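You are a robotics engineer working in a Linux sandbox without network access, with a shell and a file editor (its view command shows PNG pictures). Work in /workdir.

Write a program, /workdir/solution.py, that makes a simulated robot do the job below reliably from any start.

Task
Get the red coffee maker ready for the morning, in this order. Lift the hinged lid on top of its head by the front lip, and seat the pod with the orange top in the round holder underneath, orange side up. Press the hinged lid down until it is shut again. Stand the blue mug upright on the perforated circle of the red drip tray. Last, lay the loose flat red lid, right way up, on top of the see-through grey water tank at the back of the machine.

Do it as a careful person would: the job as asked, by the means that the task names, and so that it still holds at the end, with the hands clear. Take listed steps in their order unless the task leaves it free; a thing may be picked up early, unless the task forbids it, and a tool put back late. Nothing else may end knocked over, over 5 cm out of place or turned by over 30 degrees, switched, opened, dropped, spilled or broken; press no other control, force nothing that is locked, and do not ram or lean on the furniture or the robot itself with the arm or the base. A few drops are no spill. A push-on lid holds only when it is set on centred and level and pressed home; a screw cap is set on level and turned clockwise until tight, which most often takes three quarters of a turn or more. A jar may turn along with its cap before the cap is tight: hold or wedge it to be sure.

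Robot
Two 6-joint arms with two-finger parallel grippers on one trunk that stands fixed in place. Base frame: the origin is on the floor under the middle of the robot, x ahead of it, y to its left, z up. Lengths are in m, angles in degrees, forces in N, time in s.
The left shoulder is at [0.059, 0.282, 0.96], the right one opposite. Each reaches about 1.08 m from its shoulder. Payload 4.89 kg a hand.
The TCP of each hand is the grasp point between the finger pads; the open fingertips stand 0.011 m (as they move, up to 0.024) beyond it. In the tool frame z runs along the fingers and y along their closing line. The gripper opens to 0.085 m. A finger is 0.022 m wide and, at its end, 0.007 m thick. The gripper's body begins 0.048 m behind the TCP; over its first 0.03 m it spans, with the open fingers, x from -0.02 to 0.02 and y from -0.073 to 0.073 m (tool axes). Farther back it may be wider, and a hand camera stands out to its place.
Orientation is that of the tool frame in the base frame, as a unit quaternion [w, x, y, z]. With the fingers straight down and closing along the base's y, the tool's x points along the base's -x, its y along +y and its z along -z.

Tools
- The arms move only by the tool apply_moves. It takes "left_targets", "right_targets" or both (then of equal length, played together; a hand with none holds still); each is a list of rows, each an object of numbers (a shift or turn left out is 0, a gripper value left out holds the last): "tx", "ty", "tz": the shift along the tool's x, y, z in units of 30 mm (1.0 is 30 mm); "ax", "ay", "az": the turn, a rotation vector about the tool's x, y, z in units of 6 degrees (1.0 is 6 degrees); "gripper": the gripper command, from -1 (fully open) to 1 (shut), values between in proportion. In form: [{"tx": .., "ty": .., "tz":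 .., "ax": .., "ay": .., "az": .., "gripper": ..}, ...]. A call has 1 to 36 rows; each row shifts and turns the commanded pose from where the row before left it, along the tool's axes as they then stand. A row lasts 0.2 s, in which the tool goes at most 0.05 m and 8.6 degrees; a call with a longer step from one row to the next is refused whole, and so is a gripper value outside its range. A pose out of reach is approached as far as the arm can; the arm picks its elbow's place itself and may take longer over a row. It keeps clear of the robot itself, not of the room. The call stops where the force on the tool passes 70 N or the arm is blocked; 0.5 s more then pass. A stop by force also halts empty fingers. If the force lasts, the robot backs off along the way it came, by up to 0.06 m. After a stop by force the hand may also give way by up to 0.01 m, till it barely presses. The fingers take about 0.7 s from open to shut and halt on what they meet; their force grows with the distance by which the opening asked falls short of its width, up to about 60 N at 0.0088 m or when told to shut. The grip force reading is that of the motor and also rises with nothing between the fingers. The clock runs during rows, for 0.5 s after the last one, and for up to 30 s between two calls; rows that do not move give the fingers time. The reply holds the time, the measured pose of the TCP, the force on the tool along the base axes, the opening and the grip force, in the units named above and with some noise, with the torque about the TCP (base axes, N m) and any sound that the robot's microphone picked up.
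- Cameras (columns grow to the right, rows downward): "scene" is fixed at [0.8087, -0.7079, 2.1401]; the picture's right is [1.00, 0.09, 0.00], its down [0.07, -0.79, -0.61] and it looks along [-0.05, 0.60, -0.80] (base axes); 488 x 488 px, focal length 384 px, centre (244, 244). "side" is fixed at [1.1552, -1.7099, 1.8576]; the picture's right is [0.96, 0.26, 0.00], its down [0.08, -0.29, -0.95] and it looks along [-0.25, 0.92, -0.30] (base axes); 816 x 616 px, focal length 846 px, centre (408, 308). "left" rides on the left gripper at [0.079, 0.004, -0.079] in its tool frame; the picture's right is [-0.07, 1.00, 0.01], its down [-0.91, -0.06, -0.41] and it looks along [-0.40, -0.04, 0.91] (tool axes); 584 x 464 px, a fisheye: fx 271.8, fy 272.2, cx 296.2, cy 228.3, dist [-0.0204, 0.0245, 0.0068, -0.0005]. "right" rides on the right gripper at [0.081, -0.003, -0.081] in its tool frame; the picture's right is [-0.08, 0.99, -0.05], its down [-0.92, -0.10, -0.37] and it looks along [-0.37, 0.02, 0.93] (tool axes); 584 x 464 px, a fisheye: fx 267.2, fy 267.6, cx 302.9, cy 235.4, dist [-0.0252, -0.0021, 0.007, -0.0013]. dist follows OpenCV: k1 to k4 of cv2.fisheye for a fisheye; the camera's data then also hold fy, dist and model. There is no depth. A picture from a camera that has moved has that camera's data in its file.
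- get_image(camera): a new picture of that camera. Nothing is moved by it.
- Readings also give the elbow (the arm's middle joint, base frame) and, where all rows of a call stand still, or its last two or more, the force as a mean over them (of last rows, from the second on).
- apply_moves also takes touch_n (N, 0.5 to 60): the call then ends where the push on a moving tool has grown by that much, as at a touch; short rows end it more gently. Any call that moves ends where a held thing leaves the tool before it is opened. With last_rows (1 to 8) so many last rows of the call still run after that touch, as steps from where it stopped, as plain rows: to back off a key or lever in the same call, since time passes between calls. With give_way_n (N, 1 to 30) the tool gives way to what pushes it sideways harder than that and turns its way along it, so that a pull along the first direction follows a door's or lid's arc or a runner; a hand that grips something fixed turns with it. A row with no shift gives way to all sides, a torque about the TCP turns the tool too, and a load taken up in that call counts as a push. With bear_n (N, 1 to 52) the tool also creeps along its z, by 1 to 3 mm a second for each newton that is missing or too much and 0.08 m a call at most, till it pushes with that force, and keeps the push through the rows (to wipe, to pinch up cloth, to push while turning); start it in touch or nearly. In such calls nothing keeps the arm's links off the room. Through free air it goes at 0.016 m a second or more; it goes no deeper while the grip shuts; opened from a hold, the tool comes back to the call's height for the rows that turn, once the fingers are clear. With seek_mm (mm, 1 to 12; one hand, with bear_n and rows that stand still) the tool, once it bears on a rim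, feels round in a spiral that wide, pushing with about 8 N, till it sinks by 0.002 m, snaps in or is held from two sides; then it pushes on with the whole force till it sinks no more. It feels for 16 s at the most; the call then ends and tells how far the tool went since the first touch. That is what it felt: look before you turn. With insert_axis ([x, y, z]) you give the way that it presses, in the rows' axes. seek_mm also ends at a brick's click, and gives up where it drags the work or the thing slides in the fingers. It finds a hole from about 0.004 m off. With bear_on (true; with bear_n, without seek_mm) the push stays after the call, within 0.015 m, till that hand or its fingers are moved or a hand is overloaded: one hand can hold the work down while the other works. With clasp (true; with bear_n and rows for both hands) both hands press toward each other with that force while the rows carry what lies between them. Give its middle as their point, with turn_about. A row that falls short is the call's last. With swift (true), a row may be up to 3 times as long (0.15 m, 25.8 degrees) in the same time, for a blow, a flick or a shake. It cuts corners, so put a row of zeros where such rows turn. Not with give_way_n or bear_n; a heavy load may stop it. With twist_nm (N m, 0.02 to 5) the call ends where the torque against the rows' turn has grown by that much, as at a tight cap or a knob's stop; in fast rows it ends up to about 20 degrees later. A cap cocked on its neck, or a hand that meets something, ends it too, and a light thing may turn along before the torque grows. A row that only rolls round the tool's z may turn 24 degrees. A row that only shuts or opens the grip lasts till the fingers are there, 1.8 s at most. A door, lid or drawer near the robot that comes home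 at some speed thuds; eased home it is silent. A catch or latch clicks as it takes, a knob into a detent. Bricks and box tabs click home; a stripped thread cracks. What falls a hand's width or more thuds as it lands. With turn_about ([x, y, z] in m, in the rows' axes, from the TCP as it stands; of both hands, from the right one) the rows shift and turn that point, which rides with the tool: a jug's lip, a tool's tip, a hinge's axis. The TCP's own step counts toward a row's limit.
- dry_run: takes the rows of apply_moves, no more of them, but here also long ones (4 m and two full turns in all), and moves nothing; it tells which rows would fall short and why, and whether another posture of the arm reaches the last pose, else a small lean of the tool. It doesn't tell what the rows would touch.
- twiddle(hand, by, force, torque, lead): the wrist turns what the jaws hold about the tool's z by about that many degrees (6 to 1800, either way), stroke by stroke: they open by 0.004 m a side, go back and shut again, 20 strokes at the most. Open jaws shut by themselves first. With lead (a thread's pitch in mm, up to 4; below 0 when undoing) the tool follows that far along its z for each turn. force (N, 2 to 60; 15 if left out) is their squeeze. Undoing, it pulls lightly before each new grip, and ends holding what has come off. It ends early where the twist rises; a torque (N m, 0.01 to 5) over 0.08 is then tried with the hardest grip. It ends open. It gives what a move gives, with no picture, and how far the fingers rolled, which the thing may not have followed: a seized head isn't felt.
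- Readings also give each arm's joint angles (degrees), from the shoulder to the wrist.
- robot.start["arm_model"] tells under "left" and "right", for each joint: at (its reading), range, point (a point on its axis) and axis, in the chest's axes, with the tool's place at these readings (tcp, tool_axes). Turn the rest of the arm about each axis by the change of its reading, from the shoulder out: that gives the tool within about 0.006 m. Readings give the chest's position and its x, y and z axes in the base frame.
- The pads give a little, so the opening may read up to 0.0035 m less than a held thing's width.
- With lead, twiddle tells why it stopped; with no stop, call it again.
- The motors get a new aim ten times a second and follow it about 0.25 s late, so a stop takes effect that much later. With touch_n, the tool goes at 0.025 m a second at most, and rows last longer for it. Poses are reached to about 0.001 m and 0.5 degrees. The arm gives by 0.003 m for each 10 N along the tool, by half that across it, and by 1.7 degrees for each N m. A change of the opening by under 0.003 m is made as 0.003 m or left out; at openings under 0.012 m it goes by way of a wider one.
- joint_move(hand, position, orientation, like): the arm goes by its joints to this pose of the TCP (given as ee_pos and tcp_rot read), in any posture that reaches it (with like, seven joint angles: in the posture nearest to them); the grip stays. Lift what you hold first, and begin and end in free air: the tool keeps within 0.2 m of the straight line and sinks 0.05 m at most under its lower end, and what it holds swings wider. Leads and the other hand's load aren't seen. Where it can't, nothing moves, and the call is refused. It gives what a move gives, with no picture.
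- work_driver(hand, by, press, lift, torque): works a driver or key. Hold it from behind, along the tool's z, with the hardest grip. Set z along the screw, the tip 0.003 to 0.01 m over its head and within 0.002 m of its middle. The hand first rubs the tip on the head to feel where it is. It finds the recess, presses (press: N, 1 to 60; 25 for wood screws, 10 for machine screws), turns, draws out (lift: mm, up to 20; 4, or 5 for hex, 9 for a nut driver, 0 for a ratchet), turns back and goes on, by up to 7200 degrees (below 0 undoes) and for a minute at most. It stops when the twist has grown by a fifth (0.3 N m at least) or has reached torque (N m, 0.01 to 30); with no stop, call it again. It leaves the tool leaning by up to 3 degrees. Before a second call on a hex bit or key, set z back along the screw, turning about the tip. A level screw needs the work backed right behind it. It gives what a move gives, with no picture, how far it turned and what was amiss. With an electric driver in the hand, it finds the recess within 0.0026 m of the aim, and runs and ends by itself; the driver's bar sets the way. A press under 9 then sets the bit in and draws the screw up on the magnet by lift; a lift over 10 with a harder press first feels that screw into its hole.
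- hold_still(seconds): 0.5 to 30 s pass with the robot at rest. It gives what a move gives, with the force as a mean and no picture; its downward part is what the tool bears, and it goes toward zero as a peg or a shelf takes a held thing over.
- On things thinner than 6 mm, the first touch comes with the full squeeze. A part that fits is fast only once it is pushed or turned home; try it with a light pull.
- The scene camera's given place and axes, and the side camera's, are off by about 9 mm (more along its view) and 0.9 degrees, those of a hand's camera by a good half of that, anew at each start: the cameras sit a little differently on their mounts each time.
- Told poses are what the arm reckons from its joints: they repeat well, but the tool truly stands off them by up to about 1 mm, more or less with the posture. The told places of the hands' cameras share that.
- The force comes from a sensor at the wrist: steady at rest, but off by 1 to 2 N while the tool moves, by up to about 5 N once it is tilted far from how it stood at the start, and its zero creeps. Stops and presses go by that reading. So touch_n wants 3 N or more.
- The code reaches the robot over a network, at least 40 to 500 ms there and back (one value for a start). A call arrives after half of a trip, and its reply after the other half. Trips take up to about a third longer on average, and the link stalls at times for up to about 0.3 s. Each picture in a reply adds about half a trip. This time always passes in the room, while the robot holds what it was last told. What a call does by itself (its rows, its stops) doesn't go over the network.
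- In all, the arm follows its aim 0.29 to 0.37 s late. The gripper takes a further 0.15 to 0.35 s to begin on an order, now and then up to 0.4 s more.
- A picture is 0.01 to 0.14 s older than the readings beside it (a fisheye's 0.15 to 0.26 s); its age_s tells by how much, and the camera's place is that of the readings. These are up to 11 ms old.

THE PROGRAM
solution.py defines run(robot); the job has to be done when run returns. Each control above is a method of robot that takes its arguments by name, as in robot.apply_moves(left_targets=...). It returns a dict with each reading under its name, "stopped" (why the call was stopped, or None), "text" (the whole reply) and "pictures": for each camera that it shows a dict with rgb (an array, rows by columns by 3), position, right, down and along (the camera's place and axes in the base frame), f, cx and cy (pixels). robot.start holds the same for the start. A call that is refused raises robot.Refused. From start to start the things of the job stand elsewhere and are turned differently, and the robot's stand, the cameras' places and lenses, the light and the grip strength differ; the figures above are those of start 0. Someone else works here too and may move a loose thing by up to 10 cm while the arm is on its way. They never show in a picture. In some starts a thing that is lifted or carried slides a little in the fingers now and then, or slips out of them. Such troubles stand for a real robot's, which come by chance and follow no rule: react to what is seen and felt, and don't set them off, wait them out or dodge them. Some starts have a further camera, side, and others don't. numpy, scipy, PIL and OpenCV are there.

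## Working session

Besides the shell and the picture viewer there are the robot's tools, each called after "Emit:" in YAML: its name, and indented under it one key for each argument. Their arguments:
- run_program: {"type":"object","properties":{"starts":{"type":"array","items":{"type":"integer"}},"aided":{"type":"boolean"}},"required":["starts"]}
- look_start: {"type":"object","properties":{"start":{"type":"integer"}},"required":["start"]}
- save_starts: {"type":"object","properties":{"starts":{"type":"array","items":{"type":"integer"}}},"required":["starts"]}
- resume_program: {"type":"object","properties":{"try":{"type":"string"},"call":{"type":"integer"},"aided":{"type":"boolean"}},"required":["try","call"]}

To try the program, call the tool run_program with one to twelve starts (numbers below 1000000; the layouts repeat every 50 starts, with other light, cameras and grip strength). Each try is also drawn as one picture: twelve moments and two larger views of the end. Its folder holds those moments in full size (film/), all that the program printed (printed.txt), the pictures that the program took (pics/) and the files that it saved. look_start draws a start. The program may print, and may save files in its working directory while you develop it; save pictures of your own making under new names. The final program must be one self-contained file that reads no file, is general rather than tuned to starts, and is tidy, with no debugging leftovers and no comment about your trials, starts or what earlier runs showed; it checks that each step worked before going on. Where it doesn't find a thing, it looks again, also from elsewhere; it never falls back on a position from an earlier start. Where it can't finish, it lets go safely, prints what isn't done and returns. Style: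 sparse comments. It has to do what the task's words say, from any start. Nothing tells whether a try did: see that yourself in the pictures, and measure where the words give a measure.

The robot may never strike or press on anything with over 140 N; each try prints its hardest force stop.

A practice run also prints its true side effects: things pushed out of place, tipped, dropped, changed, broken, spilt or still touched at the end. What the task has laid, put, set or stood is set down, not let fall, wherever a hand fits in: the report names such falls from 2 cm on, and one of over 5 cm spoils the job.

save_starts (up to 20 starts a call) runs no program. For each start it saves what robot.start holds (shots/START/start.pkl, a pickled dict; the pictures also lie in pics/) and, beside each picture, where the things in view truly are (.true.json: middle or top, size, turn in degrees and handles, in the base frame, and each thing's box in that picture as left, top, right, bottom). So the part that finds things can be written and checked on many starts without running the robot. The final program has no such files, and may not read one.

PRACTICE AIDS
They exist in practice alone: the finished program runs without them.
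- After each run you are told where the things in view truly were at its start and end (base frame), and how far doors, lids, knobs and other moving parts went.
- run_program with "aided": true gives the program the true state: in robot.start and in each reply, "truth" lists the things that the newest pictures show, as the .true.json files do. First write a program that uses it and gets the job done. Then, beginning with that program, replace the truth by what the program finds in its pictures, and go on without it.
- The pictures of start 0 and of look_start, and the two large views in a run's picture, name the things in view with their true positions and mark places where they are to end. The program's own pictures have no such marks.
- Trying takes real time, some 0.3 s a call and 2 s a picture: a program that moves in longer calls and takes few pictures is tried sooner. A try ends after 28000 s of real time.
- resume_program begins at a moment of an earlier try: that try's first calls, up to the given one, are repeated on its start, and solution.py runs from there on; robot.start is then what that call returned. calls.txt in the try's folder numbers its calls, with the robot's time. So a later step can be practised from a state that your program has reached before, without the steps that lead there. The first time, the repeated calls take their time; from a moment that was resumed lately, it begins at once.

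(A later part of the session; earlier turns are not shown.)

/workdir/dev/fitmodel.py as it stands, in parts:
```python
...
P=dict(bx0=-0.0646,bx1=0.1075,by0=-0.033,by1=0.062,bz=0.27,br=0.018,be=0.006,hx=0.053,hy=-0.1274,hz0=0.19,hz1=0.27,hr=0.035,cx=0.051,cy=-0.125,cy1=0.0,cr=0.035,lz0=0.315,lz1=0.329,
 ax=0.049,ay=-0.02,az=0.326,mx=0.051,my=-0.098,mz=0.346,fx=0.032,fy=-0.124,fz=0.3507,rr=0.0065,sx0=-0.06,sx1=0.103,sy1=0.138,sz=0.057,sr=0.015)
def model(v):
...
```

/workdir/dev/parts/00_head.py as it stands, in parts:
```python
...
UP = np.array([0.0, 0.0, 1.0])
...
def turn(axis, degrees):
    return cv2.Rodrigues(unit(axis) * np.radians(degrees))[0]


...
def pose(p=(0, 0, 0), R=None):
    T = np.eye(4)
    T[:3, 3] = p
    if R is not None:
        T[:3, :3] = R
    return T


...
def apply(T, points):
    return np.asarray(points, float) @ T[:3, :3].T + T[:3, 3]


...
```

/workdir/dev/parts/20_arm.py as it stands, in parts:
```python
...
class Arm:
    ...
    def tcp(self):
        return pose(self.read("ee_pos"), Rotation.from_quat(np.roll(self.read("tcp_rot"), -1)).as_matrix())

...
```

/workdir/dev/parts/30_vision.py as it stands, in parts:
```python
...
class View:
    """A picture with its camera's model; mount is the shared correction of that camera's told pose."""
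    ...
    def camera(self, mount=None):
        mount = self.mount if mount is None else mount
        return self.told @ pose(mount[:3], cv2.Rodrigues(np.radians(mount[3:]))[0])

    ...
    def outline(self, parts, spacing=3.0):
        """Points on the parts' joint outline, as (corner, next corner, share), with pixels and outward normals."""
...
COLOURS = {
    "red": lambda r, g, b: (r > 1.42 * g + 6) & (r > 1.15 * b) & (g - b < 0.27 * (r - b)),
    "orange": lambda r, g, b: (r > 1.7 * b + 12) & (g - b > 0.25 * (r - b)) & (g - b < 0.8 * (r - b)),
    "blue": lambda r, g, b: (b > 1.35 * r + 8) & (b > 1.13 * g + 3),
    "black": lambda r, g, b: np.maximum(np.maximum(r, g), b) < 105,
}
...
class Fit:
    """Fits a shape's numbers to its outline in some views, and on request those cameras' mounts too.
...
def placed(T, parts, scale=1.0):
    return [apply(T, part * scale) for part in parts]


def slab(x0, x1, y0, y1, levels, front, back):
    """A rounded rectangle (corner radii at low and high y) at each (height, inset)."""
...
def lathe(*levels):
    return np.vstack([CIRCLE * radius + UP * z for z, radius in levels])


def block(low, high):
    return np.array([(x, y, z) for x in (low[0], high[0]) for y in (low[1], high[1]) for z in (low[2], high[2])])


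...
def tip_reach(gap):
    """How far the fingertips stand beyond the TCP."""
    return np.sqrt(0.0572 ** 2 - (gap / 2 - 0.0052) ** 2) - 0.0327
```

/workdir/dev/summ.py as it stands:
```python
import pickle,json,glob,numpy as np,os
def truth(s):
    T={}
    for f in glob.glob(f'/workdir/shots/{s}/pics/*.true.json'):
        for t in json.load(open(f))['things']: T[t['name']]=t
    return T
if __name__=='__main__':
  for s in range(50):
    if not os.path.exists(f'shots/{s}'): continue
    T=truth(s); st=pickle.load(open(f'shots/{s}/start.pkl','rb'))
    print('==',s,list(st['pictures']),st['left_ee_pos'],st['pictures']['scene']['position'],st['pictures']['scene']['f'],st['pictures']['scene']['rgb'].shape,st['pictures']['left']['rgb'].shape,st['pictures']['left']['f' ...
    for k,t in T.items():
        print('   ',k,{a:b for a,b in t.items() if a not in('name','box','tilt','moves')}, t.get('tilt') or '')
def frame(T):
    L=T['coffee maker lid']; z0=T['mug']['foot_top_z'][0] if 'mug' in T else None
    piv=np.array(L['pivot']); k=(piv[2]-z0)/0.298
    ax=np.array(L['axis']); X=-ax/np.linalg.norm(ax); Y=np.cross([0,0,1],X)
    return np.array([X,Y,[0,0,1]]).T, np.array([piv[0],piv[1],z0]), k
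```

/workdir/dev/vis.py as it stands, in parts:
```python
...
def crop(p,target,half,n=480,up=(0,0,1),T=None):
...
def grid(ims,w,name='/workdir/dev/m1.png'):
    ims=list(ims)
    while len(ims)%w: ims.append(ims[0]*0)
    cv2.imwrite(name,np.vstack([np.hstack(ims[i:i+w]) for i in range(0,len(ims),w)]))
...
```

View /workdir/dev/m1.png

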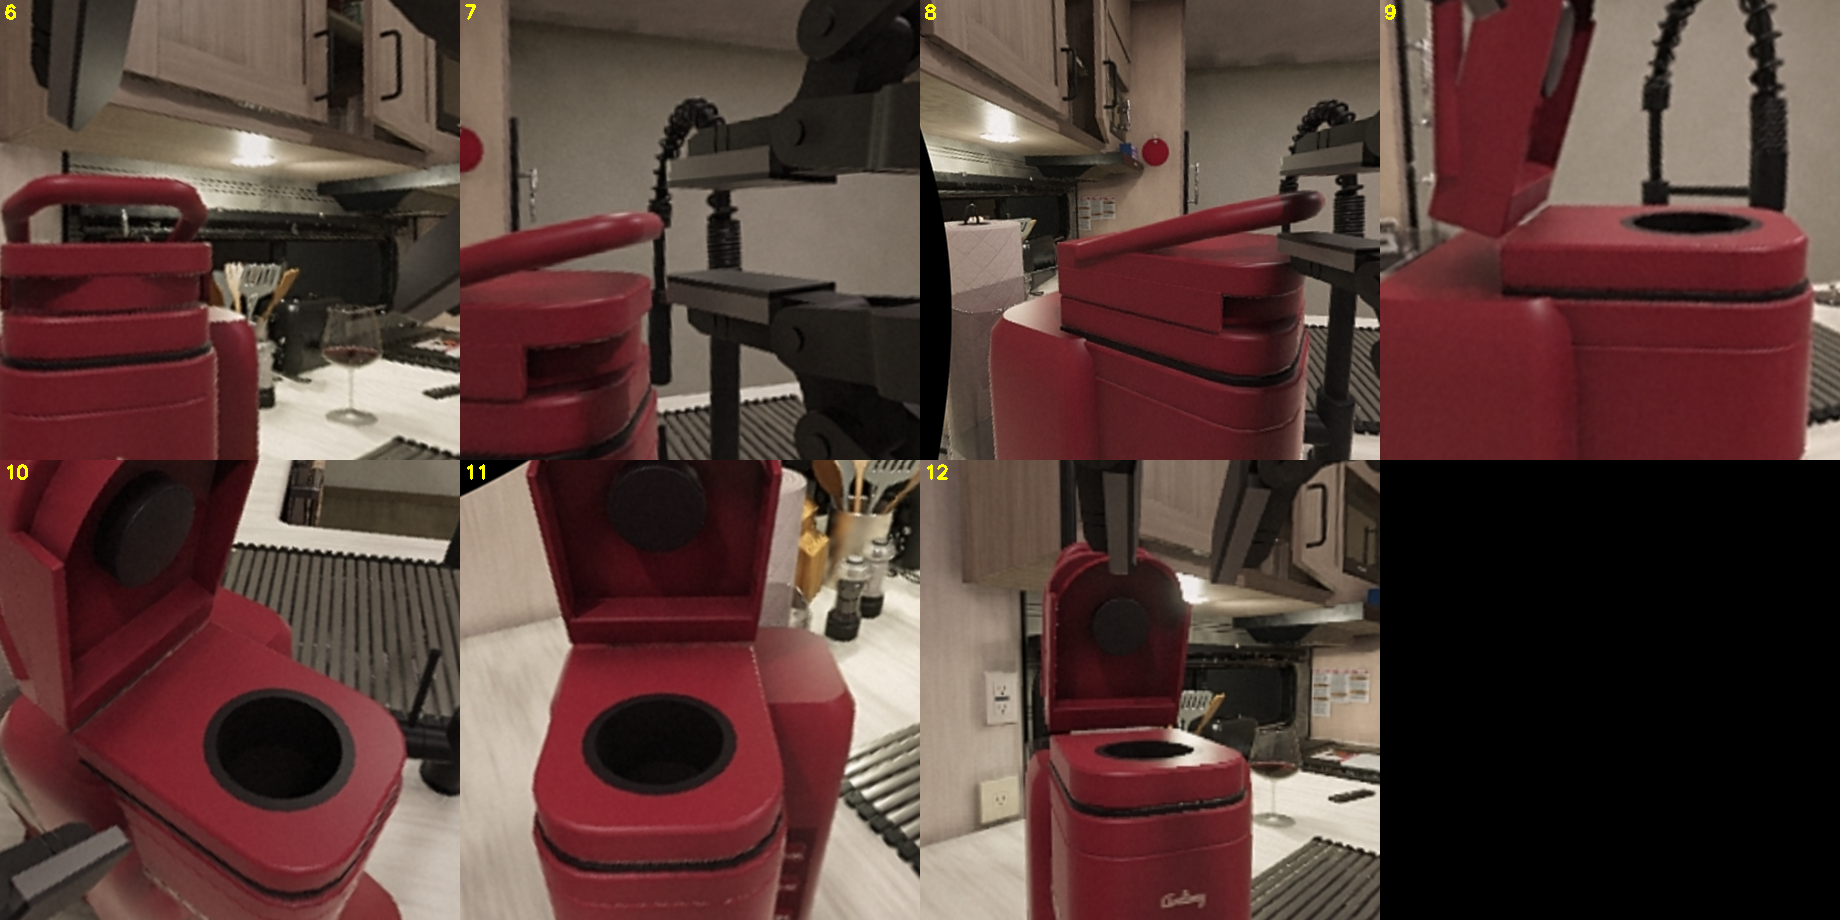

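```bash
cd /workdir/dev; cat > fit2.py <<'E'
import fitmodel as F
from fitmodel import *
P.update({'bx0': -0.0643, 'bx1': 0.1064, 'by0': -0.0307, 'by1': 0.0618, 'bz': 0.2742, 'br': 0.018, 'be': 0.0087, 'hx': 0.0526, 'hy': -0.1271, 'hz0': 0.1857, 'hz1': 0.273, 'hr': 0.0347, 'cx': 0.0492, 'cy': -0.1244, 'cy1': 0.0004, 'cr': 0.0329, 'lz0': 0.3138, 'lz1': 0.3264, 'ax': 0.0478, 'ay': -0.0207, 'az': 0.322, 'mx': 0.0442, 'my': -0.0944, 'mz': 0.3426, 'fx': 0.0284, 'fy': -0.1239, 'fz': 0.35, 'rr': 0.006})
runs=[('004_start13',9),('005_start2',7),('005_start12',8)]
F.SIDES=tuple(r for r,_ in runs)
terms=[];VV=[];n=len(P); shapes=[]
for i,(r,c) in enumerate(runs):
    S,M,k=pickle.load(open(f'/workdir/runs/{r}/shots.pkl','rb'))
    m=np.zeros(6); V=[View(r,p,m,p['tcp'],p['gap']) for p in S]; VV.append(V)
    sh=lambda v,M=M,k=k,i=i:placed(M@pose(v[n+5*i:n+5*i+3],turn(UP,v[n+5*i+3])),model(v[:n]),k+v[n+5*i+4])
    shapes.append(sh)
    terms+=[(v,'red',sh) for v in V[:c]]
v0=np.array(list(P.values())+[0]*15); ps=[3e-4]*3+[0.3,0.001]
f=Fit(terms,v0,[1e-4]*n+ps*3,(14,10,6),cameras=F.SIDES)
f=Fit(terms,v0,[3e-3]*n+ps*3,(8,6,4,3,3,2),cameras=F.SIDES); print(f.share,np.median(np.abs(f.error)))
print({a:round(float(b),4) for a,b in zip(P,f.values)}); print(f.values[n:].reshape(3,5))
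for V in VV: print(V[0].mount)
ims=[]
for V,i in ((VV[0],3),(VV[1],2),(VV[2],2),(VV[1],10)):
    v=V[i]; h=v.gap/2
    for s in (1,-1):
        p=dict(rgb=np.clip(v.rgb*1.5,0,255).astype('u1'),f=v.focal[0],fy=v.focal[1],cx=v.centre[0]+.5,cy=v.centre[1]+.5,dist=v.dist)
        t=tip_reach(v.gap)
        im,to=vis.crop(p,apply(v.tcp,(0,s*(h+0.008),t-0.025)),0.035,400,up=v.tcp[:3,2],T=v.camera())
        B=block((-0.011,s*h,t-0.0375),(0.011,s*(h+0.007),t)); q=to(apply(v.tcp,B))
        for a in range(8):
            for b in (1,2,4):
                if not a&b: cv2.line(im,tuple(q[a].astype(int)),tuple(q[a|b].astype(int)),(0,255,0),1)
        ims.append(im)
vis.grid(ims,4)
pickle.dump([V[0].mount for V in VV],open('mounts.pkl','wb'))
E
python3 fit2.py
```

```text
0.5639328382305457 0.4278018880747816
{'bx0': -0.0641, 'bx1': 0.1088, 'by0': -0.0303, 'by1': 0.0632, 'bz': 0.2754, 'br': 0.0214, 'be': 0.013, 'hx': 0.0513, 'hy': -0.1266, 'hz0': 0.1854, 'hz1': 0.2728, 'hr': 0.0311, 'cx': 0.0489, 'cy': -0.124, 'cy1': -0.0003, 'cr': 0.0303, 'lz0': 0.3128, 'lz1': 0.3264, 'ax': 0.0476, 'ay': -0.0202, 'az': 0.3218, 'mx': 0.0436, 'my': -0.0942, 'mz': 0.3432, 'fx': 0.0271, 'fy': -0.1238, 'fz': 0.35, 'rr': 0.0061, 'sx0': -0.0633, 'sx1': 0.1028, 'sy1': 0.139, 'sz': 0.0571, 'sr': 0.0142}
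[[-0.0002  0.0001 -0.0001  0.1478 -0.0004]
 [ 0.0001  0.0001  0.     -0.0159 -0.    ]
 [ 0.0003 -0.0001  0.0001  0.3279  0.0004]]
[ 0.0029 -0.0019  0.0046 -0.4576 -0.0816 -0.3821]
[ 0.0001 -0.0007 -0.0043  0.0936 -0.025   0.2817]
[ 0.0032  0.0002 -0.003   0.1806  0.1819  0.0494]
```

View /workdir/dev/m1.png

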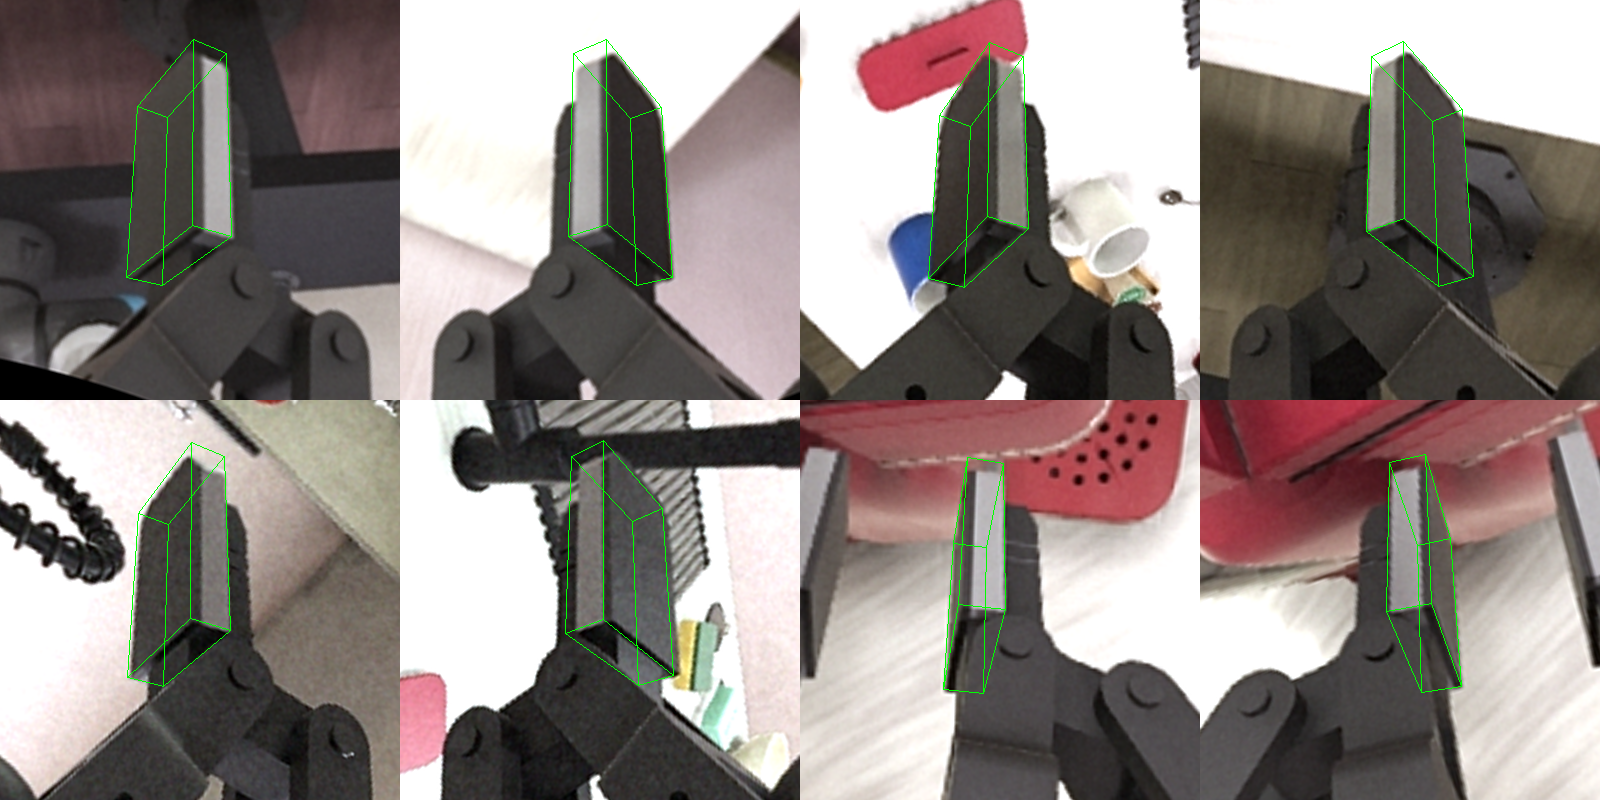

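```bash
cd /workdir/dev; cat > fit3.py <<'E'
import fitmodel as F
from fitmodel import *
from summ import truth,frame
print('tank',np.array([np.round((lambda R,o,k:R.T@(np.array(truth(s)['coffee maker water tank']['centre'])-o)/k)(*frame(truth(s)))[1]*1e4-1020) for s in range(50)]).astype(int))
COLOURS['pale']=lambda r,g,b:~COLOURS['blue'](r,g,b)
ms=pickle.load(open('mounts.pkl','rb')); ims=[]
def show(v,parts,c,half):
    p=dict(rgb=np.clip(v.rgb,0,255).astype('u1'),f=v.focal[0],fy=v.focal[1],cx=v.centre[0]+.5,cy=v.centre[1]+.5,dist=v.dist)
    im,to=vis.crop(p,np.array(c),half,380,T=v.camera()); a,b,s,_,_=v.outline(parts,2); C=np.vstack(parts)
    for q in to(C[a]*(1-s)+C[b]*s): cv2.circle(im,tuple(np.round(q).astype(int)),1,(0,255,0),-1)
    ims.append(im)
for r,c,m in zip(('004_start13','005_start2','005_start12'),(13,7,8),ms):
    S,M,k=pickle.load(open(f'/workdir/runs/{r}/shots.pkl','rb')); T=truth(int(r.split('start')[1]))
    V=[View('left',p,m,p['tcp'],p['gap']) for p in S[:c]]; z0=M[2,3]
    fr=lambda t,v:pose((t['centre'][0]+v[0],t['centre'][1]+v[1],z0),turn(UP,t['yaw']+v[2]))
    t=T['water tank lid']; sh=lambda v:placed(fr(t,v),[slab(-v[3],v[3],-v[4],v[4],[(v[5],0),(v[6],0)],v[7],v[7])],k)
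    f=Fit([(v,'red',sh) for v in V],[0,0,0,.083,.0365,.009,.013,.018],[1e-3,1e-3,1]+[3e-3]*5,(5,4,3,2)); print('lid',f.values,f.share)
    if c==13:
        for i in (9,10): show(V[i],placed(fr(t,f.values),[block((-.02,-.0035,.013),(.02,.0035,.023))],k),t['centre'],0.04)
        show(V[7],sh(f.values),t['centre'],0.1)
    t=T['mild coffee pod']; sh=lambda v:placed(fr(t,v),[lathe((v[4],v[3]))],k)
    f=Fit([(v,'orange',sh) for v in V],[0,0,0,.0245,.046],[1e-3,1e-3,1]+[3e-3]*2,(3,2,2)); print('pod',f.values,f.share)
    if c==13: show(V[12],placed(fr(t,f.values),[lathe((0,.018),(.044,.0225))],k),t['centre'],0.04)
    t=S[-1]['truth']['coffee maker drip tray']; sh=lambda v:placed(fr(t,v),[slab(-v[3],v[3],-v[4],v[4],[(0,v[8]),(v[5],0)],v[6],v[7])],k)
    f=Fit([(v,'red',sh) for v in V],[0,0,0,.082,.055,.036,.03,.008,0.001],[1e-3,1e-3,1]+[5e-3]*5+[1e-3],(6,5,4,3,2)); print('tray',f.values,f.share,np.array(t['size'])/k/(2,2,1))
    if c==13: show(V[8],sh(f.values),t['centre'],0.11)
    if c==13: mr=np.zeros(6); V+=[View('right',p,mr,p['tcp'],p['gap']) for p in S[13:]]
    t=T['mug']; sh=lambda v:placed(fr(t,v)@pose((-0.02*k,0,0)),[lathe((0,v[3]-v[5]),(v[6]*.3,v[3]-v[5]*.3-v[7]),(v[6],v[3]-v[7]),(v[4],v[3]))],k)
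    sh2=lambda v:placed(fr(t,v)@pose((-0.02*k,0,0)),[lathe((v[4],v[3]-.0015))],k)
    f=Fit([(v,'blue',sh) for v in V]+[(v,'pale',sh2) for v in V],[0,0,0,.04,.1,.008,.01,0.001],[2e-3,2e-3,.1]+[5e-3]*5,(8,6,5,4,3,2),cameras=['right']); print('mug',f.values,f.share,np.array(t['size'])/k/(1,2,1))
    if c==13:
        for i in (13,15): show(V[i],sh(f.values),t['centre'],0.08)
    if c==7: show(V[6],sh(f.values),t['centre'],0.08)
vis.grid(ims,4)
E
python3 fit3.py
```

```text
tank [-33   9   9   1   8   8   4  12  -1   7   3  14   8   0   9   6  13   3   1   2   2   1   3  -3   5   6   6   3  -8   7  12   6   1   3   1   2   4   3   2  -2   2   2   7   4 -32   4   0   4  10
   1]
lid [-0.0011  0.0014  0.3481  0.0828  0.0365  0.0064  0.009   0.0191] 0.8009259259259259
pod [-0.0004  0.0012 -0.008   0.0252  0.0457] 0.8922558922558923
tray [-0.0015  0.0014  0.0386  0.0816  0.055   0.0326  0.034   0.005   0.0017] 0.5764828303850156 [0.0824 0.0554 0.0346]
mug [ 0.0014  0.0006 -0.0007  0.0418  0.0934  0.004   0.0076  0.0018] 0.3128205128205128 [0.121  0.0407 0.0936]
lid [-0.0001  0.0004 -0.2524  0.0816  0.0363  0.0051  0.0112  0.0182] 0.53125
pod [0.     0.0001 0.     0.0241 0.0455] 0.8846153846153846
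tray [ 0.0002  0.0016 -0.5575  0.0812  0.0549  0.0326  0.032   0.007   0.0012] 0.4175627240143369 [0.0824 0.0551 0.0338]
mug [ 0.0008  0.0004 -0.0009  0.0411  0.0931  0.0062  0.01    0.0029] 0.6144578313253012 [0.1201 0.0404 0.0928]
lid [ 0.0006  0.0006 -0.2579  0.0829  0.0354  0.0075  0.0096  0.0183] 0.6186440677966102
pod [0.0003 0.0002 0.0019 0.0242 0.0463] 0.8367346938775511
tray [ 0.0001  0.0003 -0.2443  0.0819  0.0554  0.037   0.0343  0.006   0.0012] 0.5646853146853147 [0.0826 0.0552 0.0395]
mug [0.    0.    0.    0.04  0.1   0.008 0.01  0.001] 0.0 [0.1135 0.038  0.1003]
```

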